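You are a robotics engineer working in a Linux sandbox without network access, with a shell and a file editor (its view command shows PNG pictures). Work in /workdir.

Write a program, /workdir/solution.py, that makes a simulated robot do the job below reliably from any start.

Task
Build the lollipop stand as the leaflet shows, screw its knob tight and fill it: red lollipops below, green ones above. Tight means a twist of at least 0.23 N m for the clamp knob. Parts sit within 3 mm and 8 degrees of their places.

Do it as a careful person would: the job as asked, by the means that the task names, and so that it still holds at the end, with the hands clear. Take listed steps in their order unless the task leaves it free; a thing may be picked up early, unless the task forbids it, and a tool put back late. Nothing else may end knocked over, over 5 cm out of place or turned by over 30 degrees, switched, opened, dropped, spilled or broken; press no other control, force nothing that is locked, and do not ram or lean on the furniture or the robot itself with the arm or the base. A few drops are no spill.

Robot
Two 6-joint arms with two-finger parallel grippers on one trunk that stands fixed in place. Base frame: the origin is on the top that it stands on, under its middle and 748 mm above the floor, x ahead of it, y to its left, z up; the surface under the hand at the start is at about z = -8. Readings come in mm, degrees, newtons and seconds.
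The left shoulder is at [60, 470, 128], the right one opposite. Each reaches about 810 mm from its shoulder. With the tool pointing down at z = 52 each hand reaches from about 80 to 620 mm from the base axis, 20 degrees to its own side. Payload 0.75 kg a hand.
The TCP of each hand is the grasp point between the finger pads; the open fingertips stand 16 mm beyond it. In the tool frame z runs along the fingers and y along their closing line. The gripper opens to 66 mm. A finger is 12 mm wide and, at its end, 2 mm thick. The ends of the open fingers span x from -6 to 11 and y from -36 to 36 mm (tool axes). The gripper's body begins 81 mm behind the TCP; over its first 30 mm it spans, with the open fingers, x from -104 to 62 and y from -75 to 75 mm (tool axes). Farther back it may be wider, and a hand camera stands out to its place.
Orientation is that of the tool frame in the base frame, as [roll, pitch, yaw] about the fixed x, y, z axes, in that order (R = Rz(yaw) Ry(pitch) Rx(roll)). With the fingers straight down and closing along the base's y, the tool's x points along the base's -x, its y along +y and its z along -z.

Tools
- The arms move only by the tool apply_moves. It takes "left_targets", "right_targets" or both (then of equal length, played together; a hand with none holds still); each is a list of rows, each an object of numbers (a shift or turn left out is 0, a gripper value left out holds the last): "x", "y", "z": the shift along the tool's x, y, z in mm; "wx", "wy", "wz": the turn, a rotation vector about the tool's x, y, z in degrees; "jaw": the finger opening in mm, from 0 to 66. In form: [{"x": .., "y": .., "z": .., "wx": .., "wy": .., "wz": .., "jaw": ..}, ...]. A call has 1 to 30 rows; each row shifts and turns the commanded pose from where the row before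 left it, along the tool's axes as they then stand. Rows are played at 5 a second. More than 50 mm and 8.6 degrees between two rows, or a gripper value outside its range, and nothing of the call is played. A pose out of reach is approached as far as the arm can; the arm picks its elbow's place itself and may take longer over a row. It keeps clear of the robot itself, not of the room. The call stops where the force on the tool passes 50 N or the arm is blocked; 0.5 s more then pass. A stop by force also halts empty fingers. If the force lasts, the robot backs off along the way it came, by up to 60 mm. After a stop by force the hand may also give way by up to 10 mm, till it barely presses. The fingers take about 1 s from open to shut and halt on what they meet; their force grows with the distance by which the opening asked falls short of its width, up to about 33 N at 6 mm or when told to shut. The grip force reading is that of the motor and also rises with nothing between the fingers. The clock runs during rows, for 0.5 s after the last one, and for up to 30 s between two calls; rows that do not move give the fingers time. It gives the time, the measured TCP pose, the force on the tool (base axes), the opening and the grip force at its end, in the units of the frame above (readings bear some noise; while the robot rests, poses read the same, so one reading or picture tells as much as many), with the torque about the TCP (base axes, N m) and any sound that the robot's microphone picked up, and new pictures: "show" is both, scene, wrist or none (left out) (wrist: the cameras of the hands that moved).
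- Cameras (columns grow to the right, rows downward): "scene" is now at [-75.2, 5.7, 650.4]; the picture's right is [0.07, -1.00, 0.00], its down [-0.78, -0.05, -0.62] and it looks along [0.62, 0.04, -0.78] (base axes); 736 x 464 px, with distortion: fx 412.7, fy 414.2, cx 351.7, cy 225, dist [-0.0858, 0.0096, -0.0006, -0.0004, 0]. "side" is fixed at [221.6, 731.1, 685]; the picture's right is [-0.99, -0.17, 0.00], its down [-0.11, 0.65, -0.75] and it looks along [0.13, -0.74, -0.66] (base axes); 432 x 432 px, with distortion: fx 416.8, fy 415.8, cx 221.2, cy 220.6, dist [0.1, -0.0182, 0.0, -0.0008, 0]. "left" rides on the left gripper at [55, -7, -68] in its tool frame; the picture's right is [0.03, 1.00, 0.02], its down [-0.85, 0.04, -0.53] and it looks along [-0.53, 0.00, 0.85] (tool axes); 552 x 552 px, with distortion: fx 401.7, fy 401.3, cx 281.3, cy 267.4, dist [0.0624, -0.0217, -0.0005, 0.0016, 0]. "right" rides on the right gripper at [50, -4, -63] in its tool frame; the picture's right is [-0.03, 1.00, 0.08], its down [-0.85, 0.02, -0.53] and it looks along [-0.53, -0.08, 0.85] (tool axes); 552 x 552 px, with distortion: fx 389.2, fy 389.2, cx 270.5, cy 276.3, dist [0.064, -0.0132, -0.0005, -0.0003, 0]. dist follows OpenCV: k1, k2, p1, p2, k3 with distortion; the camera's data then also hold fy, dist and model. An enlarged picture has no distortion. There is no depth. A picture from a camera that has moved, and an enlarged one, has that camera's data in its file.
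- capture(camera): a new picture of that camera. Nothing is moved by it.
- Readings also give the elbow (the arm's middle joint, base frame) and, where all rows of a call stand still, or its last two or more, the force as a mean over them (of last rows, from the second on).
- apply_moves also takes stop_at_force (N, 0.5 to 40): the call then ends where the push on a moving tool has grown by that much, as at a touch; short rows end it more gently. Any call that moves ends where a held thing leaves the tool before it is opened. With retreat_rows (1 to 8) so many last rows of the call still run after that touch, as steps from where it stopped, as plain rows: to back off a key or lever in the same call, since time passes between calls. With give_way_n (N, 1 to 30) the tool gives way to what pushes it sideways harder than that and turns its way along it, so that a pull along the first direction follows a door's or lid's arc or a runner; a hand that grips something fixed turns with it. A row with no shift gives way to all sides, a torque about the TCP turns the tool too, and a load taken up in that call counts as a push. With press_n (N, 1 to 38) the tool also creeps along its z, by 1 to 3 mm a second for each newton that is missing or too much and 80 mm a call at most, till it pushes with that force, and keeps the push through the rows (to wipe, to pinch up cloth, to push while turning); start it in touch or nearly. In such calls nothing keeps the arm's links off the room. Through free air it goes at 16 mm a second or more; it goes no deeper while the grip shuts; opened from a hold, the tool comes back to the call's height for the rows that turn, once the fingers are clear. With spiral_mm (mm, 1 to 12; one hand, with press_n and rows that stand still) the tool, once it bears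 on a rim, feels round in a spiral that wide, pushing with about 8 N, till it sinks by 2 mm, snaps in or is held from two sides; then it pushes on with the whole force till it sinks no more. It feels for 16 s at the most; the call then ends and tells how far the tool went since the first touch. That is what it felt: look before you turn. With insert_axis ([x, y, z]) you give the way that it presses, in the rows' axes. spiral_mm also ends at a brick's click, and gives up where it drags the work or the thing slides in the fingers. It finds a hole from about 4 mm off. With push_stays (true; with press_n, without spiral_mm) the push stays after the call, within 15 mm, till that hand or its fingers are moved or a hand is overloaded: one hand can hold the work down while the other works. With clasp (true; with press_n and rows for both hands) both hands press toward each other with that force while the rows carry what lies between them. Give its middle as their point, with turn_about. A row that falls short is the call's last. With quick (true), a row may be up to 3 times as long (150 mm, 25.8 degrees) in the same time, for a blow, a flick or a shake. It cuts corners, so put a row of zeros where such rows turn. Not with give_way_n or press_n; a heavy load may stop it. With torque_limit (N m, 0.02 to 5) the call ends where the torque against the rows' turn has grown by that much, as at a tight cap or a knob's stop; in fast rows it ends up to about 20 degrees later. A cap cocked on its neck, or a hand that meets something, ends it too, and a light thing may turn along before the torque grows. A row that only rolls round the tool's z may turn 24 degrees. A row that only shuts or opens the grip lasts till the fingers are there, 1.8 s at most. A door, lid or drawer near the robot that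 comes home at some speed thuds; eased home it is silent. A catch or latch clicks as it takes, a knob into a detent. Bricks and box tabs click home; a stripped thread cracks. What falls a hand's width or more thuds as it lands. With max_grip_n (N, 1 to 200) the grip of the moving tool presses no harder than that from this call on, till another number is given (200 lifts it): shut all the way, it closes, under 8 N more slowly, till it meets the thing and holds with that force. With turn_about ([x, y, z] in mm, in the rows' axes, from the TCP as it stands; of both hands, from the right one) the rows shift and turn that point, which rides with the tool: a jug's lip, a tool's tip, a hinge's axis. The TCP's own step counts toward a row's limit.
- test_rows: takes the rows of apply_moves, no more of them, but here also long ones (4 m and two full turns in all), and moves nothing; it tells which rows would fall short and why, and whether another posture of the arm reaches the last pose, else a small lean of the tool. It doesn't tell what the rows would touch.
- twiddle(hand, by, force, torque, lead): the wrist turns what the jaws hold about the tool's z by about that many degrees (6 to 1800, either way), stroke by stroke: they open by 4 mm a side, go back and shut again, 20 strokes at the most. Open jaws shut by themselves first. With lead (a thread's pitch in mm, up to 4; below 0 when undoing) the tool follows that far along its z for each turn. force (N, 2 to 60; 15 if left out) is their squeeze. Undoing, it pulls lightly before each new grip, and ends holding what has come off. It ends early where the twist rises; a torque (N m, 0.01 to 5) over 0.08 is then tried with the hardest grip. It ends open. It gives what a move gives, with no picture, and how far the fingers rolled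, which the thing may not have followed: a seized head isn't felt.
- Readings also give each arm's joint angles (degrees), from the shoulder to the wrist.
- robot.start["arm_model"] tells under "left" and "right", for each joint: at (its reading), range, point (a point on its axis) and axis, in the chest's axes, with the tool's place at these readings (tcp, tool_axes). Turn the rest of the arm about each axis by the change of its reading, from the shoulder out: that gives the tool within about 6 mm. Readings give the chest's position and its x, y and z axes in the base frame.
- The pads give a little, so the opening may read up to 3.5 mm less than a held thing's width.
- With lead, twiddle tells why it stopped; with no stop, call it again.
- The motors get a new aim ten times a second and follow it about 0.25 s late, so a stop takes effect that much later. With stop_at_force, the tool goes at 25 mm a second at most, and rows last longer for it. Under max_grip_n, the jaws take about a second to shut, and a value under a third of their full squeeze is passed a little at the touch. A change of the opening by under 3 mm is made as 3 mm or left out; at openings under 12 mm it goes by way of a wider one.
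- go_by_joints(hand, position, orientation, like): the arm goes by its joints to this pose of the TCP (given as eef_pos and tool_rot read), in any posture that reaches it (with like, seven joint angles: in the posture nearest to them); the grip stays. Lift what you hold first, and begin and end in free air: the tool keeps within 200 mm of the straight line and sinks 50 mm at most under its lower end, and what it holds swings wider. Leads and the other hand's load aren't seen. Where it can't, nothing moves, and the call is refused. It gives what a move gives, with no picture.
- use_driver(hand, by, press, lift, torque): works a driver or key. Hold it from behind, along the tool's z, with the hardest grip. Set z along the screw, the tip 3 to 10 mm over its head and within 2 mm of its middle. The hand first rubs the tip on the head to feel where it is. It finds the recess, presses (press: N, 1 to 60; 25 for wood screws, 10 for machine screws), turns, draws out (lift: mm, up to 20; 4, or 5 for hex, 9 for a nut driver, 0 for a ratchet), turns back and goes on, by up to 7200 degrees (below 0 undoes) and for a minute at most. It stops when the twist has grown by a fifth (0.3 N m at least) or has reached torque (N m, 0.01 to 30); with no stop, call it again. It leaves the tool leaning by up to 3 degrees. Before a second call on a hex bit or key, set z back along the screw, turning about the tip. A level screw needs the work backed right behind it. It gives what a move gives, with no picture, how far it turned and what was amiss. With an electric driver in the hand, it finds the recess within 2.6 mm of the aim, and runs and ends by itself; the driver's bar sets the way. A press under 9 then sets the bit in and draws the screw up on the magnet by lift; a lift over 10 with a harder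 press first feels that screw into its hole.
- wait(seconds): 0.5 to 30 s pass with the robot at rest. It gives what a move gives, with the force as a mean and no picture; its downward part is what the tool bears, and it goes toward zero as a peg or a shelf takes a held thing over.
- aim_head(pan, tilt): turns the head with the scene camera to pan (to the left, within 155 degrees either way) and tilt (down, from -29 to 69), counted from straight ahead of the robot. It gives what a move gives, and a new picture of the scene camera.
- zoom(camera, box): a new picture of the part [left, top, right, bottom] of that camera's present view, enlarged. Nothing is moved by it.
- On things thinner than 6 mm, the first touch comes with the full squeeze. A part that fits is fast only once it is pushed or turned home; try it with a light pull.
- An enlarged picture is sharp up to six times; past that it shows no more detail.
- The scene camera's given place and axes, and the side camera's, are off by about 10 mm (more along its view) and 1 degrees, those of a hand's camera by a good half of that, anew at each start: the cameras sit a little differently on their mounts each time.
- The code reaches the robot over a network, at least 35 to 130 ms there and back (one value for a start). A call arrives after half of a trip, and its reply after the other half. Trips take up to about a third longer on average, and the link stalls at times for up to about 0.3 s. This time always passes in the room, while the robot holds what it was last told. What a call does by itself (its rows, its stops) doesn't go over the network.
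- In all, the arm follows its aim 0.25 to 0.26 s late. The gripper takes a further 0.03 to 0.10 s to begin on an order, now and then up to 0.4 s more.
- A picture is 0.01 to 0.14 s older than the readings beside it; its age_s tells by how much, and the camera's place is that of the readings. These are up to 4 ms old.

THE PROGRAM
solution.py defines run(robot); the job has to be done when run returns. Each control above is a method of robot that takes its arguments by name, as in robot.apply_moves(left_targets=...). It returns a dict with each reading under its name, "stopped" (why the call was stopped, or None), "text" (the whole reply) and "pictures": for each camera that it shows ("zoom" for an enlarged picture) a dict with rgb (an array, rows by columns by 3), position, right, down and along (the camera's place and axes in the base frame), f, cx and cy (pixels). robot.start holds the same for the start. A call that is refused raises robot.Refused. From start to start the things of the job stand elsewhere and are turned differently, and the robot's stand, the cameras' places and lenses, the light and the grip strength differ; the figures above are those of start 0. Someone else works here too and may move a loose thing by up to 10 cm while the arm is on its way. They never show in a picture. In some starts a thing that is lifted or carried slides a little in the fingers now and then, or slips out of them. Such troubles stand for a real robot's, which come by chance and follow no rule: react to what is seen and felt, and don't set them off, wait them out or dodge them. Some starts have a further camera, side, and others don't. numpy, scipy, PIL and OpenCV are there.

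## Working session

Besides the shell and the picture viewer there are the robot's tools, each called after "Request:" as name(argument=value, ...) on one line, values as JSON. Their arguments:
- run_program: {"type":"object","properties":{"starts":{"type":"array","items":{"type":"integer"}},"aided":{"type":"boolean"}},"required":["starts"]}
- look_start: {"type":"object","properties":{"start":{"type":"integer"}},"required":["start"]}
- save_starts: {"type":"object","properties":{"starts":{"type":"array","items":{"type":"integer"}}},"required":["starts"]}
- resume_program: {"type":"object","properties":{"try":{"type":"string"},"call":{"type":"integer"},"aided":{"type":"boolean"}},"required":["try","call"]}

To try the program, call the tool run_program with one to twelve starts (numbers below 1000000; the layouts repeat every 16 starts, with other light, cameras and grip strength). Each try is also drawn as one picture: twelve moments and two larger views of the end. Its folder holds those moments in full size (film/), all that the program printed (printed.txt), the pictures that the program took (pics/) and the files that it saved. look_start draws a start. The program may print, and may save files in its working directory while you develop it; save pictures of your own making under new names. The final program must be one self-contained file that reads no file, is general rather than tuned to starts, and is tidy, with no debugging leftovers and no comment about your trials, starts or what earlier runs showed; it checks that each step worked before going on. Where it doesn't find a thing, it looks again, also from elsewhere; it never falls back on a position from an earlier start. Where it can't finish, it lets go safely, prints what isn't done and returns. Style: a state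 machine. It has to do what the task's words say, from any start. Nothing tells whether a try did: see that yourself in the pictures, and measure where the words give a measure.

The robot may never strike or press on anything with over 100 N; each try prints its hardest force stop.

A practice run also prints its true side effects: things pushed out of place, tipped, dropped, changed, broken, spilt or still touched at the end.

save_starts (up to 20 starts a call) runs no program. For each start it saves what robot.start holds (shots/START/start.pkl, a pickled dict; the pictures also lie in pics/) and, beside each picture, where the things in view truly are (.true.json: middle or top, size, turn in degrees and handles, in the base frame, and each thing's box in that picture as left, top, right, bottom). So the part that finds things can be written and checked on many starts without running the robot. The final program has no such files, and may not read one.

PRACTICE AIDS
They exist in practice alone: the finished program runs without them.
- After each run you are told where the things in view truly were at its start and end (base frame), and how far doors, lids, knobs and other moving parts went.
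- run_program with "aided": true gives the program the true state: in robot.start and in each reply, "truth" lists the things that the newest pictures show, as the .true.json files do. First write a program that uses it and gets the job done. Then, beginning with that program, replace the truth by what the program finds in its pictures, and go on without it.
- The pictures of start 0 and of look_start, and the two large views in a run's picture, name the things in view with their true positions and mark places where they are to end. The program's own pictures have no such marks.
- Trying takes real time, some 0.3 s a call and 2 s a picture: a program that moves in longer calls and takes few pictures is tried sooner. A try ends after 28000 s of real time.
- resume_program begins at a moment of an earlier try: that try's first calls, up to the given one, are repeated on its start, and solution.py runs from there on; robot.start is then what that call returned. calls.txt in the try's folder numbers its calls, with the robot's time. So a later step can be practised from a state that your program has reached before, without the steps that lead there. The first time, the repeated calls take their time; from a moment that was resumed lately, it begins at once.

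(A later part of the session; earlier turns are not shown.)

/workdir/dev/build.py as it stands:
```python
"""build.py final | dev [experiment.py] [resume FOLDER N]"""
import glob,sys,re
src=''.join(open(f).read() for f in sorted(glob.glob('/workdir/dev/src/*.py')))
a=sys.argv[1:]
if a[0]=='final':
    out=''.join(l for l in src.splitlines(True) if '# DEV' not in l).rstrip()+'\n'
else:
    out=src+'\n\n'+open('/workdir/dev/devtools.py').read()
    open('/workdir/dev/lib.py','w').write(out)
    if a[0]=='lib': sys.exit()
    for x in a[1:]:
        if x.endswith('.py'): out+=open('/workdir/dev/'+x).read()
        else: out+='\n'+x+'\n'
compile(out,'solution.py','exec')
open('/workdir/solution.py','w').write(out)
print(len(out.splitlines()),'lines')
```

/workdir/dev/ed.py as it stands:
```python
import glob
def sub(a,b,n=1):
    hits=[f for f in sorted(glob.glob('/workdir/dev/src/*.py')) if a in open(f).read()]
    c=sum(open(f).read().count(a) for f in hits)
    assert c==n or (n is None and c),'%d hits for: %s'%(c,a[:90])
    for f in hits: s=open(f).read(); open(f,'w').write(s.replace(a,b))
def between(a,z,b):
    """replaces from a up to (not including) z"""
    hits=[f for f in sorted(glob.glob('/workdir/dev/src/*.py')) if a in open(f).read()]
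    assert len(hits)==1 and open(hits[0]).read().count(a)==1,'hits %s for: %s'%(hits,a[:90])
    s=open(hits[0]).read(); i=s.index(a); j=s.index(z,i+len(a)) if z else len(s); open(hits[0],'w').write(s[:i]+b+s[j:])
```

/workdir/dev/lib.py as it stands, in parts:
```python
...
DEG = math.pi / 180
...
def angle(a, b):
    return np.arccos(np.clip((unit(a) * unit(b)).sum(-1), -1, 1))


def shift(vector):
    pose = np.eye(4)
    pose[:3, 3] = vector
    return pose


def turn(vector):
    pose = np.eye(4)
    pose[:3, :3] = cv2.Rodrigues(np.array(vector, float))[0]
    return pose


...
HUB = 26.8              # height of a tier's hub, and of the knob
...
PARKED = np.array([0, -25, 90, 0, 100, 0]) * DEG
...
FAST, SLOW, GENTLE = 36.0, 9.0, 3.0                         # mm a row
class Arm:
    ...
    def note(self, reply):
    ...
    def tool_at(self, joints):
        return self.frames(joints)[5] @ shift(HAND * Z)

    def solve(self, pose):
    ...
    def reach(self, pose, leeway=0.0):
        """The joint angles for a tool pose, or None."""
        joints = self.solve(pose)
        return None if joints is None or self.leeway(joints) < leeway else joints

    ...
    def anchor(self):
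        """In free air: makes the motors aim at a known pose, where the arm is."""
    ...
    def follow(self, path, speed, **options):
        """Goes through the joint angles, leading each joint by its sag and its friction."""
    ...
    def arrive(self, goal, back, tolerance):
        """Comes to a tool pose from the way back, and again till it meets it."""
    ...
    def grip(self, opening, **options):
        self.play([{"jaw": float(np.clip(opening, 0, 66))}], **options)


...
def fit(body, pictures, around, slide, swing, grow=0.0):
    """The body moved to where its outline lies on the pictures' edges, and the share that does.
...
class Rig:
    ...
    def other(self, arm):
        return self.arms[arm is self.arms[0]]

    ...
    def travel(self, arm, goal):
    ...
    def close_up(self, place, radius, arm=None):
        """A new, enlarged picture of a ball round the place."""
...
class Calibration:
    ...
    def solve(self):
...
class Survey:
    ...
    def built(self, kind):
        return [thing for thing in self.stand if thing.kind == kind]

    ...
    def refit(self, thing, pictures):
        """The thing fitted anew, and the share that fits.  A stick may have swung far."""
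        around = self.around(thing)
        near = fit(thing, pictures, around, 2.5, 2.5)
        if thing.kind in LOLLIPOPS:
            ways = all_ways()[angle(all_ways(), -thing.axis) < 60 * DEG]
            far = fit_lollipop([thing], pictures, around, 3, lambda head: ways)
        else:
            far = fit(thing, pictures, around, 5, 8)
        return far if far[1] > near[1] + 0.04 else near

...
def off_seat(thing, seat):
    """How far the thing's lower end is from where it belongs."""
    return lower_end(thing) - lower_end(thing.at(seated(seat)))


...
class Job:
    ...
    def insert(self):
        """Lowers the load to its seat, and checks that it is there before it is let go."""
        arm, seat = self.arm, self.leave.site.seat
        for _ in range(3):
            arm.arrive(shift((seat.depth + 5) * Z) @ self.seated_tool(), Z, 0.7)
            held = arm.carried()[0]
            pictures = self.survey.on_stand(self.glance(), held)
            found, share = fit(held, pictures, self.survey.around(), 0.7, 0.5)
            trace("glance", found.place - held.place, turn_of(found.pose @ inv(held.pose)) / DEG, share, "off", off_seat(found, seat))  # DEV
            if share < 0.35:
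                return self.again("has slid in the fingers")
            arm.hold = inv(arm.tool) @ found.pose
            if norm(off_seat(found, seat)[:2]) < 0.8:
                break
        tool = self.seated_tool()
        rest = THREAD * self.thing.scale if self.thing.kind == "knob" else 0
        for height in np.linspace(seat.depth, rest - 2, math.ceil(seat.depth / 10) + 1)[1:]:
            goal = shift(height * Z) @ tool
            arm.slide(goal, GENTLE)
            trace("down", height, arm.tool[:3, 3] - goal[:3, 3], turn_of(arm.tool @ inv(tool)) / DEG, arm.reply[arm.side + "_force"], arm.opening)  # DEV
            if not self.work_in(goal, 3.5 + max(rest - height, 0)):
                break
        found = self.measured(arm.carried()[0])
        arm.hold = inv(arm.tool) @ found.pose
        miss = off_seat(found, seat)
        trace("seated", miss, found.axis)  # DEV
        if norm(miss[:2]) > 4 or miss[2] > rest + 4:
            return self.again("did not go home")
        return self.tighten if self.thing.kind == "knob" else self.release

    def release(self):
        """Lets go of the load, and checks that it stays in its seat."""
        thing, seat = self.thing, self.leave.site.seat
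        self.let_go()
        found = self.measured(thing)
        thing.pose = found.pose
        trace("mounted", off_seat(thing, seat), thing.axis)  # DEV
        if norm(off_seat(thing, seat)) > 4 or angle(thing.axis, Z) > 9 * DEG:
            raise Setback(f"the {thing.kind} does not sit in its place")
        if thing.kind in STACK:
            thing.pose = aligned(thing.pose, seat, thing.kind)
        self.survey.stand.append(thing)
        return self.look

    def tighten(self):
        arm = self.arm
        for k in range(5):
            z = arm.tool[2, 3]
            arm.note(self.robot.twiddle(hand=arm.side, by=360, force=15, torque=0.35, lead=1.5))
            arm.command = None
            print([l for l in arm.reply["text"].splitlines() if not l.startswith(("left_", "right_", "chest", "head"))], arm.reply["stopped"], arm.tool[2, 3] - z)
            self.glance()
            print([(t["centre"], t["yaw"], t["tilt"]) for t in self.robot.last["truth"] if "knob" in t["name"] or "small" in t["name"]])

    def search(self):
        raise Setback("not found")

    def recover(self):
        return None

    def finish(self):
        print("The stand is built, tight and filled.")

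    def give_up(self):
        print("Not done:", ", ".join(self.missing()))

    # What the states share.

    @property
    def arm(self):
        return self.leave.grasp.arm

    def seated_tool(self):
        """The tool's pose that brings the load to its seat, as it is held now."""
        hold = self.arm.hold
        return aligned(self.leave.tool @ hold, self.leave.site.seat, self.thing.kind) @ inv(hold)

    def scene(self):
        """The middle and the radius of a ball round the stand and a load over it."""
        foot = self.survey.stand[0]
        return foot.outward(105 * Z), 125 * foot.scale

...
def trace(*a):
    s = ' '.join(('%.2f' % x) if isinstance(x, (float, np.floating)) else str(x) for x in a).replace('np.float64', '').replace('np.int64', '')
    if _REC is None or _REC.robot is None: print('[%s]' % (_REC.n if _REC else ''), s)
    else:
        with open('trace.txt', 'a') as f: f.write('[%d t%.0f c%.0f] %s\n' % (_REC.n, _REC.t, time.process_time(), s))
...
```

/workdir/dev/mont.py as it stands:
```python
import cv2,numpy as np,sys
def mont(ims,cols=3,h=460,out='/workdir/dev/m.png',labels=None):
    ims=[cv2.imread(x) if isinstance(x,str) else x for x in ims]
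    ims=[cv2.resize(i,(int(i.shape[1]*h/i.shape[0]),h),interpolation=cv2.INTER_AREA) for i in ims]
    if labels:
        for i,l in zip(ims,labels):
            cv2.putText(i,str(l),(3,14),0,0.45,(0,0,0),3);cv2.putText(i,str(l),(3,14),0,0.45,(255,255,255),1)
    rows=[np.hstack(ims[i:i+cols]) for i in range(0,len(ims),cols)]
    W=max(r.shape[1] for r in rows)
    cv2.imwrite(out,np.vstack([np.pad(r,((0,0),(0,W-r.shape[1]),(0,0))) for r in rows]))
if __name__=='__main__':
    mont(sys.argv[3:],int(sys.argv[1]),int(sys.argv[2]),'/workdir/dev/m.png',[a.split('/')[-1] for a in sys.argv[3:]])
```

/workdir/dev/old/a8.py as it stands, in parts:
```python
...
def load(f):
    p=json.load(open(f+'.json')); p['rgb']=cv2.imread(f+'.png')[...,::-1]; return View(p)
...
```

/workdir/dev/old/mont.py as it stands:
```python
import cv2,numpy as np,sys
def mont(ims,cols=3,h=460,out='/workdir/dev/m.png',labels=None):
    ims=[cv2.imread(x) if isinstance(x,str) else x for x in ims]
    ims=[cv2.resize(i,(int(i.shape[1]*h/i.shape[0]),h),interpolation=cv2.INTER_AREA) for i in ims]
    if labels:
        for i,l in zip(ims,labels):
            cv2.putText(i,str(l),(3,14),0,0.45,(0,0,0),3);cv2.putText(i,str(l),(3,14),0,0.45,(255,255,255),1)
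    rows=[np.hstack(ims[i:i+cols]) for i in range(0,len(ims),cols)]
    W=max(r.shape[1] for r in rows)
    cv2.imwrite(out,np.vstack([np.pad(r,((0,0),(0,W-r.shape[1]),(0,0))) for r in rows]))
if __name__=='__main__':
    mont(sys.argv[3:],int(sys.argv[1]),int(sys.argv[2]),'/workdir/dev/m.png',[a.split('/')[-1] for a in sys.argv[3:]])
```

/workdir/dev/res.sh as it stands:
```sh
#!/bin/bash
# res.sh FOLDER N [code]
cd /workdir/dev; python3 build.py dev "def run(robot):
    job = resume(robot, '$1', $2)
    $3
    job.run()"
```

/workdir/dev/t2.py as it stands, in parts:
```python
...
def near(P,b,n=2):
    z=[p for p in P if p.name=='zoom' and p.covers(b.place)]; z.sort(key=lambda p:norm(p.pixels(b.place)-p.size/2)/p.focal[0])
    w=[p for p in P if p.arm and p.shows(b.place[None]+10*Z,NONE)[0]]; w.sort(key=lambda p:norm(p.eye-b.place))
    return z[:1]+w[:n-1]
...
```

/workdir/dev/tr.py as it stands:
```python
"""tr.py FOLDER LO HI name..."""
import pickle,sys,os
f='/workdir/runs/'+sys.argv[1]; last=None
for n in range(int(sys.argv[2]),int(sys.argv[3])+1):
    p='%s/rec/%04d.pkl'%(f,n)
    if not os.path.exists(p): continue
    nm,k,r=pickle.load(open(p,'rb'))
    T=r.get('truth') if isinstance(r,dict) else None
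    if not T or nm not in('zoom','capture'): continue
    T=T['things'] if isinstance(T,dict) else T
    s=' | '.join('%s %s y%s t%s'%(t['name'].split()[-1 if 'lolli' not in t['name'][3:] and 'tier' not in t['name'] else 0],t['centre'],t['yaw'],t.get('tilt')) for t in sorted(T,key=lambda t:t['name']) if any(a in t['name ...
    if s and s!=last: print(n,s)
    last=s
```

View /workdir/dev/m.png

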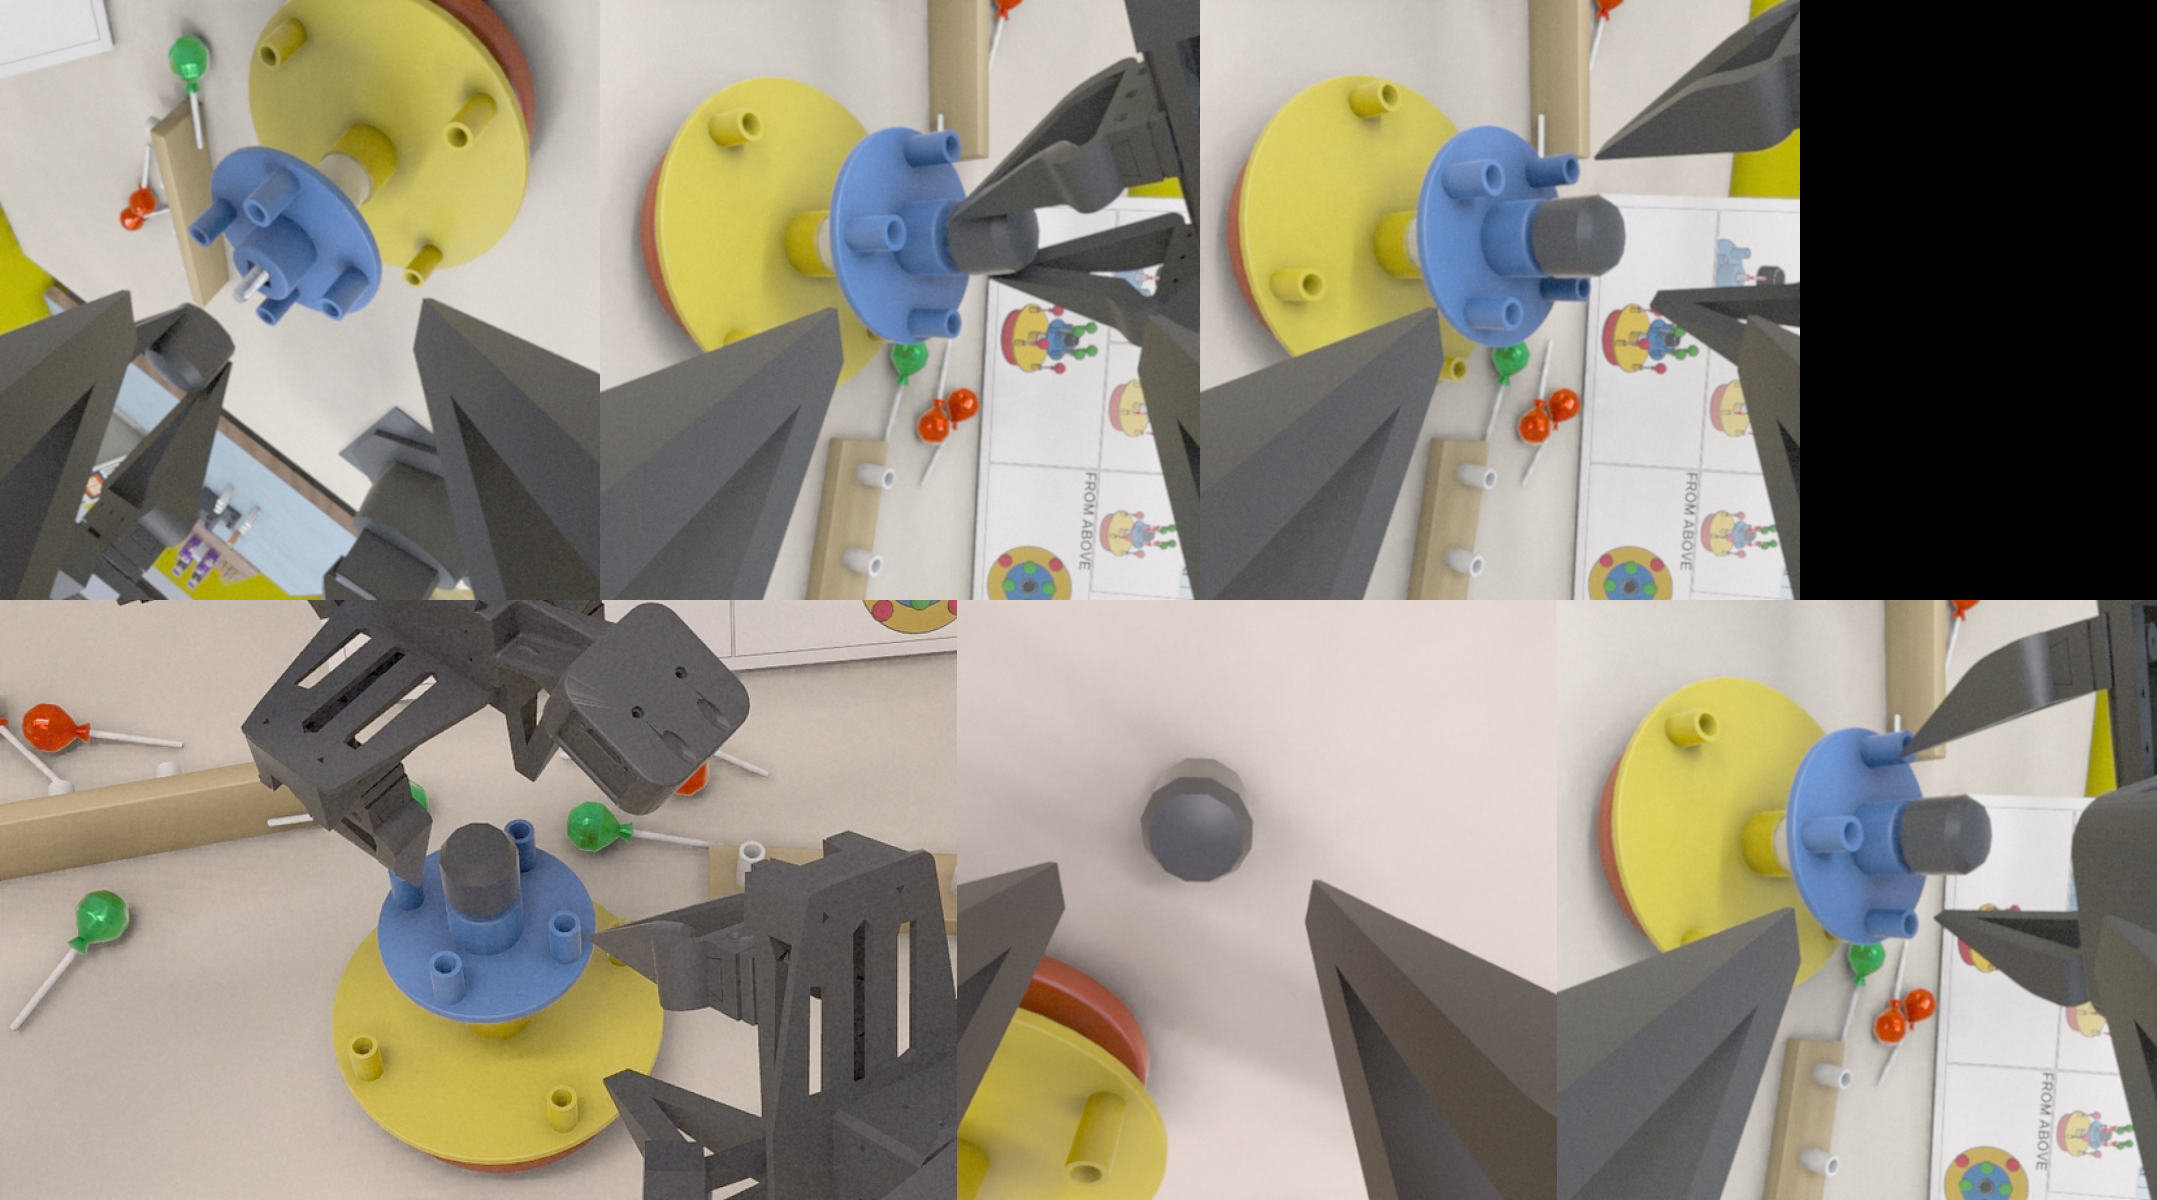

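```bash
cd /workdir/dev; python3 - <<'E'
from ed import *
between("    def tighten(self):","    def search(self):",'''    def tighten(self):
        rig, knob = self.rig, self.survey.built("knob")[0]
        tool = knob.pose @ shift(Z * (HUB * knob.scale + 1)) @ turn(Y * math.pi)
        arm = self.arm
        rig.travel(rig.other(arm), PARKED)
        joints = arm.solve(tool); joints[5] = -155 * DEG
        tool = arm.tool_at(joints)
        arm.grip(44)
        rig.travel(arm, arm.reach(tool @ shift(-40 * Z)))
        def tell(s):
            r = arm.reply
            trace(s, r["stopped"], "j6", arm.joints[5] / DEG, "d", arm.tool[:3, 3] - tool[:3, 3], "F", r[arm.side + "_force"], "T", r[arm.side + "_ft_torque"], arm.opening, [l for l in r["text"].splitlines() if not l.startswith(("left", "right", "chest", "head", "t:", "stopped"))])
        def truth():
            rig.close_up(*self.scene())
            trace([(t["centre"], t["yaw"], t["tilt"]) for t in self.robot.last["truth"] if "knob" in t["name"] or "small" in t["name"]])
        for k in range(9):
            arm.arrive(shift(-Z * k * 0.8) @ tool, Z, 1.0)
            arm.grip(0, max_grip_n=200)
            tell("grip")
            arm.note(self.robot.apply_moves(**{arm.side + "_targets": [{"x": 0}] * 4 + [{"wz": 12}] * 26}, press_n=15, torque_limit=0.15))
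            tell("roll")
            truth()
            if arm.reply["stopped"]:
                for i in range(25):
                    arm.note(self.robot.apply_moves(**{arm.side + "_targets": [{"x": 0}] * 3 + [{"wz": 2}] * 4}, press_n=20, push_stays=True))
                    tell("more")
                    truth()
                return None
            arm.grip(44)
            tell("open")
            arm.anchor()
            arm.follow([arm.joints, arm.reach(shift(10 * Z) @ tool)], FAST)

''')
sub('''        return self.tighten if self.thing.kind == "knob" else self.release''','''        return self.release''')
sub('''        if norm(off_seat(thing, seat)) > 4 or angle(thing.axis, Z) > 9 * DEG:''','''        if norm(off_seat(thing, seat)) > 4 + 8 * (thing.kind == "knob") or angle(thing.axis, Z) > 9 * DEG:''')
sub('''        near = fit(thing, pictures, around, 2.5, 2.5)
''','''        near = fit(thing, pictures, around, 2, 0.3 if thing.kind == "knob" else 2.5)
''')
sub('''        return far if far[1] > near[1] + 0.04 else near''','''        trace("  refit", near[1], far[1])  # DEV
        return far if far[1] > near[1] + (0.12 if thing.kind == "knob" else 0.04) else near''')
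E
./res.sh 013_start4 290
```

```text
2020 lines
```

Request:
resume_program(try="013_start4", call=290, aided=true)

```text
start 4: the program ran to its end; ended at 725 s after 153 calls; force stops 0; side effects: ls small is still touched; ls knob is still touched; picture: runs/015_start4/film.png
truly, at the start (base frame, mm): large tier middle [117.0, 250.0, 11.0], turned -70.0 degrees; small tier middle [213.0, -91.0, 11.0], turned 152.0 degrees; spacer sleeve middle [438.0, -171.0, 18.0], turned -178.0 degrees; red lollipop middle [477.0, 284.0, 6.0], turned 153.0 degrees; green lollipop middle [421.0, 144.0, 10.0], turned 10.0 degrees; green lollipop middle [328.0, 277.0, 6.0], turned 33.0 degrees; red lollipop middle [476.0, 335.0, 6.0], turned 113.0 degrees; green lollipop middle [410.0, -13.0, 6.0], turned 151.0 degrees; red lollipop middle [473.0, -42.0, 6.0], turned 133.0 degrees; green lollipop middle [266.0, -251.0, 6.0], turned -66.0 degrees; red lollipop middle [459.0, -7.0, 6.0], turned -171.0 degrees; clamp knob middle [197.0, -290.0, 11.0], turned 77.0 degrees; lollipop stand foot middle [285.0, 59.0, 74.0], turned -79.0 degrees; lollipop holder middle [375.0, -149.0, 16.0], turned -92.0 degrees; leaflet middle [634.0, -51.0, 140.0], turned -83.0 degrees; lollipop holder middle [417.0, 262.0, 19.0], turned -77.0 degrees
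truly, at the end (base frame, mm): large tier middle [289.0, 54.0, 51.0], turned -7.0 degrees; small tier middle [289.0, 54.0, 120.0], turned 80.0 degrees; spacer sleeve middle [289.0, 54.0, 85.0], turned 64.0 degrees; red lollipop middle [477.0, 284.0, 6.0], turned 153.0 degrees; green lollipop middle [421.0, 144.0, 10.0], turned 10.0 degrees; green lollipop middle [328.0, 277.0, 6.0], turned 33.0 degrees; red lollipop middle [476.0, 335.0, 6.0], turned 113.0 degrees; green lollipop middle [410.0, -13.0, 6.0], turned 151.0 degrees; red lollipop middle [473.0, -42.0, 6.0], turned 133.0 degrees; green lollipop middle [266.0, -251.0, 6.0], turned -66.0 degrees; clamp knob middle [289.0, 54.0, 147.0], turned -144.0 degrees; lollipop stand foot middle [289.0, 54.0, 74.0], turned -97.0 degrees; lollipop holder middle [375.0, -149.0, 16.0], turned -92.0 degrees; lollipop holder middle [417.0, 262.0, 19.0], turned -77.0 degrees; leaflet middle [634.0, -51.0, 140.0], turned -83.0 degrees
```

```bash
cd /workdir/runs/015_start4; cat printed.txt | cut -c1-300; cat trace.txt | cut -c1-260 | head -90
```

```text
[290 t0 c0] STATE pick
[294 t449 c1] pre-grasp [-0.33 -0.29  0.  ] 0.67
[296 t454 c1]   arrive [-0.14  0.45 -0.29] [-0.17 -0.12 -0.  ]
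[297 t455 c1] grip 29.50 30.40 33.00
[298 t457 c1] STATE aim
[302 t462 c1] view right 1 0.78
[304 t467 c1] stand [-0.03  0.    0.  ] 0.10 0.56
[304 t467 c1]   refit 0.53 0.66
[304 t467 c1] measured [ 0.93  1.76 -0.69] [-3.24  2.42 -0.04] 2 0.66
[304 t467 c2] STATE insert
[306 t472 c2]   arrive [ 0.42 -0.6   1.56] [-0.1  -0.01  0.12]
[308 t475 c2]   arrive [0.01 0.3  1.15] [ 0.03  0.01 -0.37]
[310 t475 c2] stand [-0.02 -0.01  0.  ] -0.06 0.60
[310 t475 c2] glance [ 0.08 -0.03 -0.3 ] [-0.    0.01 -0.  ] 0.50 off [ 0.13  0.28 21.47]
[311 t478 c2] down 10.66 [-0.09  0.1  -1.38] [-0.05  0.08  0.15] [0.3, -2.1, 3.7] 29.50
[312 t479 c2] down 5.70 [ 0.1  -0.09  1.26] [ 0.1  -0.24  0.14] [2.2, -3.8, 7.6] 29.50
[314 t479 c2] view right 1 0.57
[316 t484 c3] stand [-0.03 -0.01  0.  ] 0.00 0.58
[316 t484 c3]   refit 0.44 0.53
[316 t484 c3] measured [ 1.06  0.61 -1.37] [-0.01  0.01 -0.  ] 3 0.44
[316 t484 c3] seated [1.27 0.57 5.61] [-0. -0.  1.]
[316 t484 c3] STATE release
[320 t488 c3] view right 0 0.29
[322 t493 c4] view right 0 0.39
[324 t495 c5] stand [-0.02 -0.01  0.  ] -0.06 0.59
[324 t495 c5]   refit 0.54 0.55
[324 t495 c5] measured [-0.69 -0.27 -1.12] [ 0.   -0.01 -0.  ] 4 0.54
[324 t495 c5] mounted [0.6  0.32 4.49] [-0. -0.  1.]
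[324 t495 c5] STATE look
[328 t505 c5] stand [0.02 0.   0.  ] 0.21 0.62
[328 t505 c5] STATE choose
[328 t505 c5] STATE tighten
[332 t515 c5]   arrive [0.62 0.98 0.03] [ 0.02  0.06 -0.03]
[334 t518 c5]   arrive [ 0.22  0.59 -1.27] [-0.06 -0.14  0.27]
[335 t520 c5] grip None j6 -155.21 d [-1.08  0.38 -1.48] F [2.7, -5.1, 4.4] T [0.17, 0.04, 0.02] 30.10 []
[336 t526 c5] roll None j6 156.42 d [-2.48 -0.4  -4.21] F [-3.3, 4.9, 19.1] T [-0.07, 0.36, 0.05] 30.10 []
[337 t526 c5] [([285.0, 59.0, 120.0], 104.0, 0), ([285.0, 59.0, 153.0], -177.0, 0)]
[338 t527 c5] open None j6 156.63 d [  0.12   0.32 -18.65] F [0.7, -2.3, 3.6] T [0.12, 0.17, 0.02] 44.00 []
[343 t543 c5]   arrive [ 0.33 -0.32 -0.17] [-0.07 -0.05 -0.03]
[344 t544 c5] grip None j6 -154.87 d [-1.17 -0.92 -1.46] F [0.5, -1.2, 4.8] T [0.05, -0.04, 0.01] 30.50 []
[345 t551 c5] roll None j6 156.27 d [-1.47 -1.   -3.82] F [-0.5, 0.0, 19.6] T [-0.06, 0.44, 0.04] 30.50 []
[346 t551 c5] [([285.0, 59.0, 120.0], 104.0, 0), ([285.0, 59.0, 152.0], -127.0, 0)]
[347 t552 c5] open None j6 156.50 d [ -0.38  -0.3  -17.26] F [-0.6, 1.2, 2.0] T [-0.06, 0.11, 0.04] 43.50 []
[352 t568 c6]   arrive [-0.38 -0.32  0.73] [-0.06 -0.14  0.07]
[353 t569 c6] grip None j6 -155.19 d [-1.08 -0.52 -0.68] F [0.3, -1.1, 3.8] T [0.05, 0.12, 0.03] 30.00 []
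[354 t575 c6] roll None j6 156.60 d [-1.98 -0.89 -3.81] F [-1.7, 0.3, 25.8] T [0.06, 0.45, 0.03] 29.70 []
[355 t575 c6] [([285.0, 59.0, 120.0], 104.0, 0), ([285.0, 59.0, 151.0], -83.0, 0)]
[356 t576 c6] open None j6 157.21 d [ -0.08   0.02 -20.85] F [1.0, -1.9, 4.7] T [0.08, 0.16, 0.01] 43.70 []
[361 t592 c6]   arrive [-0.17 -0.72  0.03] [ 0.13 -0.02  0.17]
[362 t594 c6] grip None j6 -155.18 d [-0.97 -1.12 -2.87] F [0.2, -1.9, 6.6] T [0.2, -0.01, 0.01] 30.40 []
[363 t600 c6] roll None j6 156.44 d [-1.37 -1.2  -4.91] F [-1.3, 1.0, 19.7] T [-0.02, 0.46, 0.07] 30.50 []
[364 t600 c6] [([285.0, 59.0, 120.0], 104.0, 0), ([285.0, 59.0, 150.0], -33.0, 0)]
[365 t601 c6] open None j6 156.88 d [ -0.38  -0.19 -18.56] F [1.2, -2.4, 4.3] T [0.18, 0.04, -0.02] 44.50 []
[370 t617 c6]   arrive [ 0.13 -0.41  0.63] [ 0.03 -0.04 -0.02]
[371 t618 c6] grip None j6 -155.05 d [-0.87 -0.52 -3.87] F [-1.6, 1.9, 3.1] T [0.01, -0.02, 0.0] 30.20 []
[372 t625 c6] roll None j6 156.35 d [-2.07 -1.   -6.41] F [-2.6, 3.4, 17.5] T [-0.18, 0.35, 0.03] 30.20 []
[373 t625 c6] [([285.0, 59.0, 120.0], 104.0, 0), ([285.0, 59.0, 149.0], 14.0, 0)]
[374 t626 c6] open None j6 156.64 d [ -0.88  -0.79 -18.66] F [1.5, -1.7, 3.8] T [0.14, 0.16, 0.03] 44.20 []
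[379 t642 c6]   arrive [ 0.43 -0.92  2.53] [ 0.03 -0.03  0.07]
[381 t645 c6]   arrive [-0.18 -0.11 -0.46] [-0.27 -0.07 -0.12]
[382 t646 c6] grip None j6 -154.98 d [-1.18  0.08 -5.17] F [-1.6, 2.4, 5.5] T [-0.22, 0.34, -0.04] 30.00 []
[383 t652 c6] roll None j6 156.41 d [-2.48 -0.6  -8.02] F [-5.4, 8.3, 14.9] T [-0.41, 0.1, 0.08] 30.00 []
[384 t652 c6] [([285.0, 59.0, 120.0], 104.0, 0), ([285.0, 59.0, 148.0], 63.0, 0)]
[385 t654 c6] open None j6 156.89 d [ -0.99  -0.09 -20.16] F [0.7, -1.6, 3.8] T [0.14, 0.2, 0.07] 44.00 []
[390 t670 c6]   arrive [-0.38 -0.21 -1.38] [ 0.32  0.1  -0.02]
[391 t671 c6] grip None j6 -155.06 d [-1.08 -0.12 -6.98] F [-0.5, 1.7, 3.8] T [0.02, 0.34, -0.01] 30.50 []
[392 t673 c6] roll stopped in row 9 (left hand): the torque grew by the amount asked; the commanded pose is now the measured one j6 -117.85 d [ 0.23 -0.6  -7.44] F [-0.9, 3.5, -1.4] T [-0.38, -0.3, -0.35] 30.50 []
[393 t673 c6] [([286.0, 59.0, 120.0], 103.0, 0), ([286.0, 59.0, 148.0], 27.0, 0)]
[394 t675 c6] more None j6 -115.69 d [ 1.24 -0.96 -7.86] F [-1.7, 4.4, 20.0] T [0.28, 0.61, 0.49] 30.80 []
[395 t675 c6] [([287.0, 58.0, 120.0], 101.0, 0), ([287.0, 58.0, 148.0], 25.0, 0)]
[396 t677 c6] more None j6 -108.81 d [ 1.74 -1.26 -8.25] F [-2.1, 1.8, 21.0] T [0.23, 0.66, 0.65] 30.90 []
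[397 t677 c6] [([287.0, 58.0, 120.0], 101.0, 0), ([287.0, 58.0, 148.0], 20.0, 0)]
[398 t679 c6] more None j6 -99.66 d [ 2.66 -2.45 -9.02] F [0.4, -1.4, 24.9] T [0.36, 0.51, 0.55] 30.70 []
[399 t679 c6] [([288.0, 57.0, 120.0], 99.0, 0), ([288.0, 57.0, 148.0], 17.0, 0)]
[400 t681 c6] more None j6 -92.82 d [ 2.46 -2.85 -9.83] F [-2.8, 3.0, 23.8] T [0.37, 0.51, 0.59] 30.00 []
[401 t681 c6] [([288.0, 57.0, 120.0], 99.0, 0), ([288.0, 57.0, 148.0], 17.0, 0)]
[402 t683 c6] more None j6 -82.89 d [  2.46  -2.84 -10.02] F [-1.6, 2.1, 22.1] T [0.58, 0.69, 0.36] 30.00 []
[403 t683 c6] [([288.0, 57.0, 120.0], 98.0, 0), ([288.0, 57.0, 148.0], 7.0, 0)]
[404 t685 c6] more None j6 -75.53 d [  2.46  -2.94 -10.02] F [-1.2, 1.1, 22.5] T [0.49, 0.64, 0.43] 30.00 []
[405 t685 c6] [([289.0, 57.0, 120.0], 96.0, 0), ([288.0, 57.0, 148.0], -1.0, 0)]
[406 t688 c6] more None j6 -66.72 d [  2.46  -3.04 -10.02] F [-0.5, -0.2, 22.6] T [0.42, 0.57, 0.32] 30.00 []
[407 t688 c6] [([289.0, 57.0, 120.0], 96.0, 0), ([288.0, 57.0, 148.0], -10.0, 0)]
[408 t690 c6] more None j6 -58.60 d [  2.46  -3.14 -10.01] F [-0.1, 0.1, 22.6] T [0.16, 0.44, 0.29] 30.10 []
[409 t690 c6] [([289.0, 57.0, 120.0], 96.0, 0), ([288.0, 57.0, 148.0], -18.0, 0)]
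[410 t692 c6] more None j6 -50.80 d [  2.46  -3.24 -10.11] F [-0.6, -0.4, 25.6] T [0.31, 0.41, 0.33] 30.00 []
[411 t692 c6] [([289.0, 57.0, 120.0], 96.0, 0), ([288.0, 57.0, 148.0], -26.0, 0)]
[412 t694 c6] more None j6 -43.11 d [  2.56  -3.24 -10.21] F [-1.0, -0.3, 25.9] T [0.32, 0.4, 0.41] 30.00 []
[413 t694 c6] [([289.0, 57.0, 120.0], 96.0, 0), ([288.0, 57.0, 148.0], -33.0, 0)]
[414 t696 c6] more None j6 -35.18 d [  2.46  -3.24 -10.22] F [-0.3, -0.1, 26.6] T [0.33, 0.4, 0.42] 30.00 []
[415 t696 c6] [([289.0, 57.0, 120.0], 96.0, 0), ([288.0, 57.0, 148.0], -41.0, 0)]
```

```bash
cd /workdir/runs/015_start4; cat trace.txt | cut -c1-260 | tail -n +91; cd /workdir/dev; python3 - <<'E'
import pickle
for n in (392,398,400,402,404):
    nm,k,r=pickle.load(open('/workdir/runs/015_start4/rec/%04d.pkl'%n,'rb'))
    print(n,[l for l in r['text'].splitlines() if not l.startswith(('right','chest','head'))])
E
```

```text
[416 t698 c6] more None j6 -27.39 d [  2.36  -3.34 -10.32] F [-1.5, 1.4, 23.6] T [0.26, 0.34, 0.43] 29.80 []
[417 t698 c6] [([289.0, 57.0, 120.0], 95.0, 0), ([288.0, 57.0, 148.0], -49.0, 0)]
[418 t700 c6] more None j6 -19.40 d [  2.26  -3.44 -10.51] F [-1.4, 1.7, 24.0] T [0.17, 0.33, 0.46] 29.80 []
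[419 t700 c6] [([289.0, 57.0, 120.0], 95.0, 0), ([288.0, 57.0, 148.0], -57.0, 0)]
[420 t702 c6] more None j6 -11.74 d [  2.26  -3.44 -10.62] F [-2.0, 1.3, 24.5] T [0.21, 0.32, 0.53] 29.70 []
[421 t702 c6] [([289.0, 57.0, 120.0], 95.0, 0), ([288.0, 57.0, 148.0], -64.0, 0)]
[422 t704 c6] more None j6 -4.36 d [  2.06  -3.44 -10.71] F [-3.0, 2.1, 24.3] T [0.21, 0.27, 0.56] 29.70 []
[423 t704 c7] [([289.0, 57.0, 120.0], 95.0, 0), ([288.0, 57.0, 148.0], -71.0, 0)]
[424 t706 c7] more None j6 3.71 d [  2.06  -3.44 -10.92] F [-2.8, 3.1, 23.5] T [0.17, 0.34, 0.57] 29.50 []
[425 t706 c7] [([289.0, 57.0, 120.0], 95.0, 0), ([288.0, 57.0, 148.0], -79.0, 0)]
[426 t708 c7] more None j6 11.83 d [  1.96  -3.44 -11.01] F [-2.7, 2.0, 24.3] T [0.12, 0.48, 0.55] 29.50 []
[427 t708 c7] [([289.0, 57.0, 120.0], 94.0, 0), ([288.0, 57.0, 148.0], -86.0, 0)]
[428 t710 c7] more None j6 19.59 d [  2.07  -3.44 -11.2 ] F [-1.3, 2.6, 23.9] T [0.17, 0.54, 0.59] 29.50 []
[429 t710 c7] [([289.0, 57.0, 120.0], 94.0, 0), ([288.0, 57.0, 148.0], -94.0, 0)]
[430 t712 c7] more None j6 27.09 d [  2.27  -3.54 -11.41] F [-2.0, 2.3, 24.1] T [0.19, 0.43, 0.68] 29.70 []
[431 t712 c7] [([289.0, 57.0, 120.0], 93.0, 0), ([289.0, 57.0, 147.0], -101.0, 0)]
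[432 t714 c7] more None j6 34.68 d [  2.57  -3.74 -11.7 ] F [-2.7, 2.7, 22.5] T [-0.11, 0.46, 0.73] 29.80 []
[433 t714 c7] [([289.0, 56.0, 120.0], 92.0, 0), ([289.0, 57.0, 147.0], -108.0, 0)]
[434 t716 c7] more None j6 42.41 d [  2.67  -3.74 -11.8 ] F [-2.2, 0.7, 23.0] T [0.02, 0.51, 0.78] 30.00 []
[435 t716 c7] [([290.0, 56.0, 120.0], 91.0, 0), ([289.0, 56.0, 147.0], -115.0, 0)]
[436 t718 c7] more None j6 50.44 d [  3.27  -4.33 -11.9 ] F [-1.4, 0.8, 24.3] T [0.1, 0.62, 0.75] 30.10 []
[437 t718 c7] [([290.0, 56.0, 120.0], 89.0, 0), ([290.0, 56.0, 147.0], -123.0, 0)]
[438 t721 c7] more None j6 58.58 d [  3.58  -4.63 -12.09] F [1.0, -4.1, 24.4] T [0.12, 0.6, 0.75] 30.10 []
[439 t721 c7] [([290.0, 55.0, 120.0], 88.0, 0), ([290.0, 55.0, 147.0], -131.0, 0)]
[440 t723 c7] more None j6 65.92 d [  3.58  -5.13 -12.38] F [2.0, -3.9, 25.3] T [0.11, 0.47, 0.87] 30.20 []
[441 t723 c7] [([290.0, 55.0, 120.0], 85.0, 0), ([290.0, 55.0, 147.0], -138.0, 0)]
[442 t725 c7] more None j6 73.46 d [  2.78  -5.63 -12.49] F [-3.4, 2.7, 20.7] T [-0.22, 0.34, 0.91] 30.40 []
[443 t725 c7] [([289.0, 54.0, 120.0], 80.0, 0), ([289.0, 54.0, 147.0], -144.0, 0)]
392 ['t: 673.0', 'left_eef_pos: [287.3, 61.6, 153.2]', 'left_tool_rot: [-179.6, 0.3, -120.6]', 'left_force: [-0.9, 3.5, -1.4]', 'left_ft_torque: [-0.38, -0.3, -0.35]', 'left_grip_width: 30.5', 'left_finger_force: 33.6', 'left_joint angles: [61.1, 22.1, 0.0, 73.7, -0.4, 84.0, 120.4]', 'left_elbow: [141.0, 323.0, 382.9]', "left joints allow a turn about the tool's z of: [290.0, -50.0]", 'stopped in row 9 (left hand): the torque grew by the amount asked; the commanded pose is now the measured one']
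398 ['t: 679.2', 'left_eef_pos: [289.7, 59.7, 151.5]', 'left_tool_rot: [-177.1, -0.7, -138.4]', 'left_force: [0.4, -1.4, 24.9]', 'left_still pressing with: 20', 'left_ft_torque: [0.36, 0.51, 0.55]', 'left_grip_width: 30.7', 'left_finger_force: 32.8', 'left_joint angles: [60.7, 20.7, 0.0, 76.3, 0.1, 80.0, 102.3]', 'left_elbow: [139.1, 328.9, 388.1]', "left joints allow a turn about the tool's z of: [270.0, -70.0]"]
400 ['t: 681.3', 'left_eef_pos: [289.5, 59.3, 150.7]', 'left_tool_rot: [-177.1, -0.3, -145.3]', 'left_force: [-2.8, 3.0, 23.8]', 'left_still pressing with: 20', 'left_ft_torque: [0.37, 0.51, 0.59]', 'left_grip_width: 30.0', 'left_finger_force: 32.9', 'left_joint angles: [60.8, 20.8, 0.0, 76.3, 0.1, 79.9, 95.4]', 'left_elbow: [139.1, 327.9, 386.9]', "left joints allow a turn about the tool's z of: [260.0, -80.0]"]
402 ['t: 683.4', 'left_eef_pos: [289.5, 59.3, 150.5]', 'left_tool_rot: [-176.8, 0.2, -155.2]', 'left_force: [-1.6, 2.1, 22.1]', 'left_still pressing with: 20', 'left_ft_torque: [0.58, 0.69, 0.36]', 'left_grip_width: 30.0', 'left_finger_force: 32.6', 'left_joint angles: [60.8, 20.6, 0.0, 76.6, 0.1, 79.5, 85.6]', 'left_elbow: [139.0, 329.0, 387.8]', "left joints allow a turn about the tool's z of: [250.0, -90.0]"]
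404 ['t: 685.4', 'left_eef_pos: [289.5, 59.2, 150.5]', 'left_tool_rot: [-176.8, 0.7, -162.6]', 'left_force: [-1.2, 1.1, 22.5]', 'left_still pressing with: 20', 'left_ft_torque: [0.49, 0.64, 0.43]', 'left_grip_width: 30.0', 'left_finger_force: 32.9', 'left_joint angles: [60.8, 20.6, 0.0, 76.6, 0.1, 79.5, 78.2]', 'left_elbow: [139.0, 329.0, 387.8]', "left joints allow a turn about the tool's z of: [250.0, -100.0]"]
```

View /workdir/runs/015_start4/film.png

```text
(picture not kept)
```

```bash
cd /workdir/dev; python3 build.py dev "def run(robot):
    R = Recorder(robot, n=391)
    def go(rows, **k):
        r = R.apply_moves(left_targets=rows, **k)
        z = R.zoom(camera='scene', box=[242, 111, 394, 262])
        T = {t['name']: t for t in z['truth']}
        trace(r['stopped'], 'j6', -r['left_joint angles'][6], r['left_eef_pos'], 'F', r['left_force'], 'T', r['left_ft_torque'], r['left_grip_width'], T['clamp knob']['centre'], T['small tier']['yaw'], (T['clamp knob']['yaw'] - T['small tier']['yaw']) % 360, [l for l in r['text'].splitlines() if not l.startswith(('left', 'right', 'chest', 'head', 't:', 'stopped'))])
    go([{'x': 0}] * 6, press_n=15, push_stays=True)
    for i in range(22): go([{'wz': 2}] * 4, press_n=15, push_stays=True)
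    for i in range(5): go([{'wz': -2}] * 3, press_n=15, push_stays=True)
"
```

```text
2027 lines
```

Request:
resume_program(try="015_start4", call=391, aided=true)

```text
start 4: the program ran to its end; ended at 711 s after 56 calls; force stops 0; side effects: ls knob is still touched; picture: runs/016_start4/film.png
truly, at the start (base frame, mm): large tier middle [117.0, 250.0, 11.0], turned -70.0 degrees; small tier middle [213.0, -91.0, 11.0], turned 152.0 degrees; spacer sleeve middle [438.0, -171.0, 18.0], turned -178.0 degrees; red lollipop middle [477.0, 284.0, 6.0], turned 153.0 degrees; green lollipop middle [421.0, 144.0, 10.0], turned 10.0 degrees; green lollipop middle [328.0, 277.0, 6.0], turned 33.0 degrees; red lollipop middle [476.0, 335.0, 6.0], turned 113.0 degrees; green lollipop middle [410.0, -13.0, 6.0], turned 151.0 degrees; red lollipop middle [473.0, -42.0, 6.0], turned 133.0 degrees; green lollipop middle [266.0, -251.0, 6.0], turned -66.0 degrees; red lollipop middle [459.0, -7.0, 6.0], turned -171.0 degrees; clamp knob middle [197.0, -290.0, 11.0], turned 77.0 degrees; lollipop stand foot middle [285.0, 59.0, 74.0], turned -79.0 degrees; lollipop holder middle [375.0, -149.0, 16.0], turned -92.0 degrees; leaflet middle [634.0, -51.0, 140.0], turned -83.0 degrees; lollipop holder middle [417.0, 262.0, 19.0], turned -77.0 degrees
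truly, at the end (base frame, mm): large tier middle [294.0, 49.0, 51.0], turned -31.0 degrees; small tier middle [295.0, 49.0, 120.0], turned 60.0 degrees; spacer sleeve middle [294.0, 49.0, 86.0], turned 43.0 degrees; red lollipop middle [477.0, 284.0, 6.0], turned 153.0 degrees; green lollipop middle [421.0, 144.0, 10.0], turned 10.0 degrees; green lollipop middle [328.0, 277.0, 6.0], turned 33.0 degrees; red lollipop middle [476.0, 335.0, 6.0], turned 113.0 degrees; green lollipop middle [410.0, -13.0, 6.0], turned 151.0 degrees; red lollipop middle [473.0, -42.0, 6.0], turned 133.0 degrees; green lollipop middle [266.0, -251.0, 6.0], turned -66.0 degrees; red lollipop middle [459.0, -7.0, 6.0], turned -171.0 degrees; clamp knob middle [295.0, 49.0, 148.0], turned -31.0 degrees; lollipop stand foot middle [295.0, 49.0, 74.0], turned -122.0 degrees; lollipop holder middle [417.0, 262.0, 19.0], turned -77.0 degrees; lollipop holder middle [375.0, -149.0, 16.0], turned -92.0 degrees; leaflet middle [634.0, -51.0, 140.0], turned -83.0 degrees
```

```bash
cd /workdir/runs/016_start4; cat printed.txt | cut -c1-300; cat trace.txt | cut -c1-260
```

```text
[393 t672 c1] None j6 -157.70 [286.1, 61.1, 154.6] F [1.1, -1.4, 19.0] T [0.33, 0.51, 0.02] 30.50 [285.0, 59.0, 148.0] 104.00 318.00 []
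[395 t673 c1] None j6 -150.10 [286.1, 61.1, 154.6] F [1.5, -3.2, 19.0] T [0.31, 0.63, 0.06] 30.50 [285.0, 59.0, 148.0] 104.00 310.00 []
[397 t675 c1] None j6 -142.20 [286.2, 61.2, 154.5] F [-3.8, 5.6, 14.3] T [0.04, 0.23, 0.1] 30.50 [285.0, 59.0, 148.0] 104.00 302.00 []
[399 t676 c1] None j6 -134.80 [286.3, 61.2, 154.4] F [-1.5, 2.9, 21.2] T [0.27, 0.33, 0.16] 30.50 [285.0, 59.0, 148.0] 104.00 295.00 []
[401 t678 c1] None j6 -128.00 [286.4, 61.2, 154.3] F [0.3, -1.2, 21.1] T [0.29, 0.69, 0.34] 30.50 [285.0, 59.0, 148.0] 104.00 288.00 []
[403 t679 c1] None j6 -121.10 [286.5, 61.2, 154.3] F [-0.2, -1.7, 21.8] T [0.35, 0.64, 0.55] 30.50 [285.0, 59.0, 148.0] 104.00 281.00 []
[405 t681 c1] None j6 -113.80 [287.0, 61.0, 154.1] F [-0.7, -0.9, 20.0] T [0.23, 0.48, 0.66] 30.70 [286.0, 59.0, 148.0] 103.00 276.00 []
[407 t682 c1] None j6 -104.70 [286.6, 60.7, 153.0] F [-5.1, 7.5, 15.8] T [-0.11, 0.12, 0.51] 30.40 [286.0, 59.0, 148.0] 102.00 277.00 []
[409 t684 c1] None j6 -97.40 [286.7, 60.5, 152.3] F [-2.2, 0.5, 22.4] T [0.14, 0.32, 0.6] 29.70 [286.0, 59.0, 148.0] 102.00 276.00 []
[411 t685 c1] None j6 -90.80 [286.7, 60.4, 151.9] F [-3.7, 3.5, 17.7] T [0.19, 0.23, 0.81] 29.80 [286.0, 59.0, 148.0] 102.00 273.00 []
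[413 t687 c1] None j6 -83.00 [287.2, 60.1, 151.8] F [-1.2, 1.3, 20.1] T [0.22, 0.25, 0.86] 30.00 [286.0, 59.0, 148.0] 99.00 270.00 []
[415 t688 c1] None j6 -74.40 [286.7, 60.2, 151.5] F [-5.2, 6.1, 15.3] T [0.01, 0.01, 0.84] 30.20 [286.0, 59.0, 148.0] 94.00 270.00 []
[417 t690 c1] None j6 -66.40 [285.8, 60.4, 150.9] F [-4.1, 2.9, 22.9] T [0.51, -0.1, 0.79] 30.50 [287.0, 59.0, 148.0] 91.00 270.00 []
[419 t691 c1] None j6 -57.50 [284.4, 61.4, 150.9] F [-5.1, 5.7, 18.7] T [0.26, 0.1, 0.62] 29.70 [288.0, 59.0, 148.0] 91.00 269.00 []
[421 t693 c1] None j6 -50.20 [285.6, 61.7, 150.9] F [-7.1, 10.9, 15.7] T [0.19, -0.08, 0.71] 29.40 [290.0, 59.0, 148.0] 88.00 269.00 []
[423 t694 c1] None j6 -42.40 [286.5, 61.8, 150.4] F [-5.6, 6.1, 20.0] T [0.2, -0.07, 0.72] 29.40 [291.0, 58.0, 148.0] 84.00 269.00 []
[425 t696 c1] None j6 -33.10 [287.6, 62.4, 150.3] F [-2.0, 1.6, 22.0] T [0.6, 0.04, 0.6] 29.10 [293.0, 57.0, 148.0] 79.00 269.00 []
[427 t697 c1] None j6 -26.70 [288.7, 62.2, 150.4] F [-4.6, 6.3, 16.8] T [0.26, 0.12, 0.82] 29.30 [293.0, 57.0, 148.0] 76.00 269.00 []
[429 t699 c1] None j6 -16.70 [291.3, 64.1, 150.1] F [-1.4, 3.4, 19.5] T [-0.03, -0.05, 0.45] 28.30 [296.0, 57.0, 148.0] 72.00 269.00 []
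[431 t700 c1] None j6 -10.10 [292.7, 65.6, 150.1] F [-5.2, 8.1, 17.2] T [0.24, -0.3, 0.68] 27.90 [297.0, 57.0, 148.0] 70.00 269.00 []
[433 t702 c1] None j6 -2.30 [295.2, 65.3, 149.7] F [-1.8, 4.7, 17.5] T [0.02, -0.07, 0.81] 27.70 [299.0, 56.0, 148.0] 64.00 268.00 []
[435 t703 c1] None j6 6.30 [296.0, 64.6, 149.9] F [-1.2, 4.8, 17.4] T [-0.44, -0.12, 0.66] 27.30 [299.0, 54.0, 148.0] 59.00 269.00 []
[437 t704 c1] None j6 16.00 [296.8, 63.8, 149.6] F [3.3, 0.9, 19.2] T [-0.2, 0.46, 0.27] 27.20 [298.0, 52.0, 148.0] 54.00 266.00 []
[439 t706 c2] None j6 14.10 [296.5, 63.7, 149.6] F [1.3, 4.3, 18.7] T [-0.34, 0.18, -0.28] 27.20 [298.0, 52.0, 148.0] 54.00 268.00 []
[441 t707 c2] None j6 10.30 [295.7, 64.4, 149.7] F [4.3, -1.3, 24.6] T [0.11, 0.48, -0.55] 26.30 [298.0, 52.0, 148.0] 54.00 268.00 []
[443 t708 c2] None j6 3.10 [293.5, 65.1, 149.5] F [-1.4, 7.6, 21.3] T [-0.55, 0.24, -0.38] 25.30 [298.0, 52.0, 148.0] 55.00 268.00 []
[445 t710 c2] None j6 -3.10 [290.5, 64.5, 149.7] F [-0.7, 5.1, 19.1] T [-0.08, 0.09, -0.33] 24.50 [296.0, 51.0, 148.0] 57.00 268.00 []
[447 t711 c2] None j6 -8.20 [287.8, 62.2, 149.5] F [-0.7, 3.0, 18.6] T [-0.04, 0.03, -0.51] 24.40 [295.0, 49.0, 148.0] 60.00 269.00 []
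```

```bash
cd /workdir/dev; python3 tr.py 015_start4 290 330 knob; python3 tr.py 014_start4 290 318 knob; python3 mont.py 1 520 ../runs/015_start4/dbg/0304_measured.jpg ../runs/014_start4/dbg/0305_measured.jpg; python3 - <<'E'
import cv2,numpy as np
im=cv2.imread('/workdir/dev/m.png'); cv2.imwrite('/workdir/dev/m.png',(255*(im/255.)**0.6).astype(np.uint8))
E
```

```text
294 knob [141.0, 75.0, 11.0] y107.0 t0
301 knob [287.0, 63.0, 185.0] y133.0 t0
309 knob [285.0, 59.0, 170.0] y132.0 t4
313 knob [285.0, 59.0, 155.0] y133.0 t4
319 knob [285.0, 59.0, 154.0] y133.0 t0
293 knob [141.0, 75.0, 11.0] y107.0 t0
302 knob [287.0, 63.0, 183.0] y134.0 t1
308 knob [286.0, 60.0, 167.0] y134.0 t5
312 knob [285.0, 60.0, 155.0] y134.0 t5
318 knob [285.0, 59.0, 153.0] y134.0 t0
```

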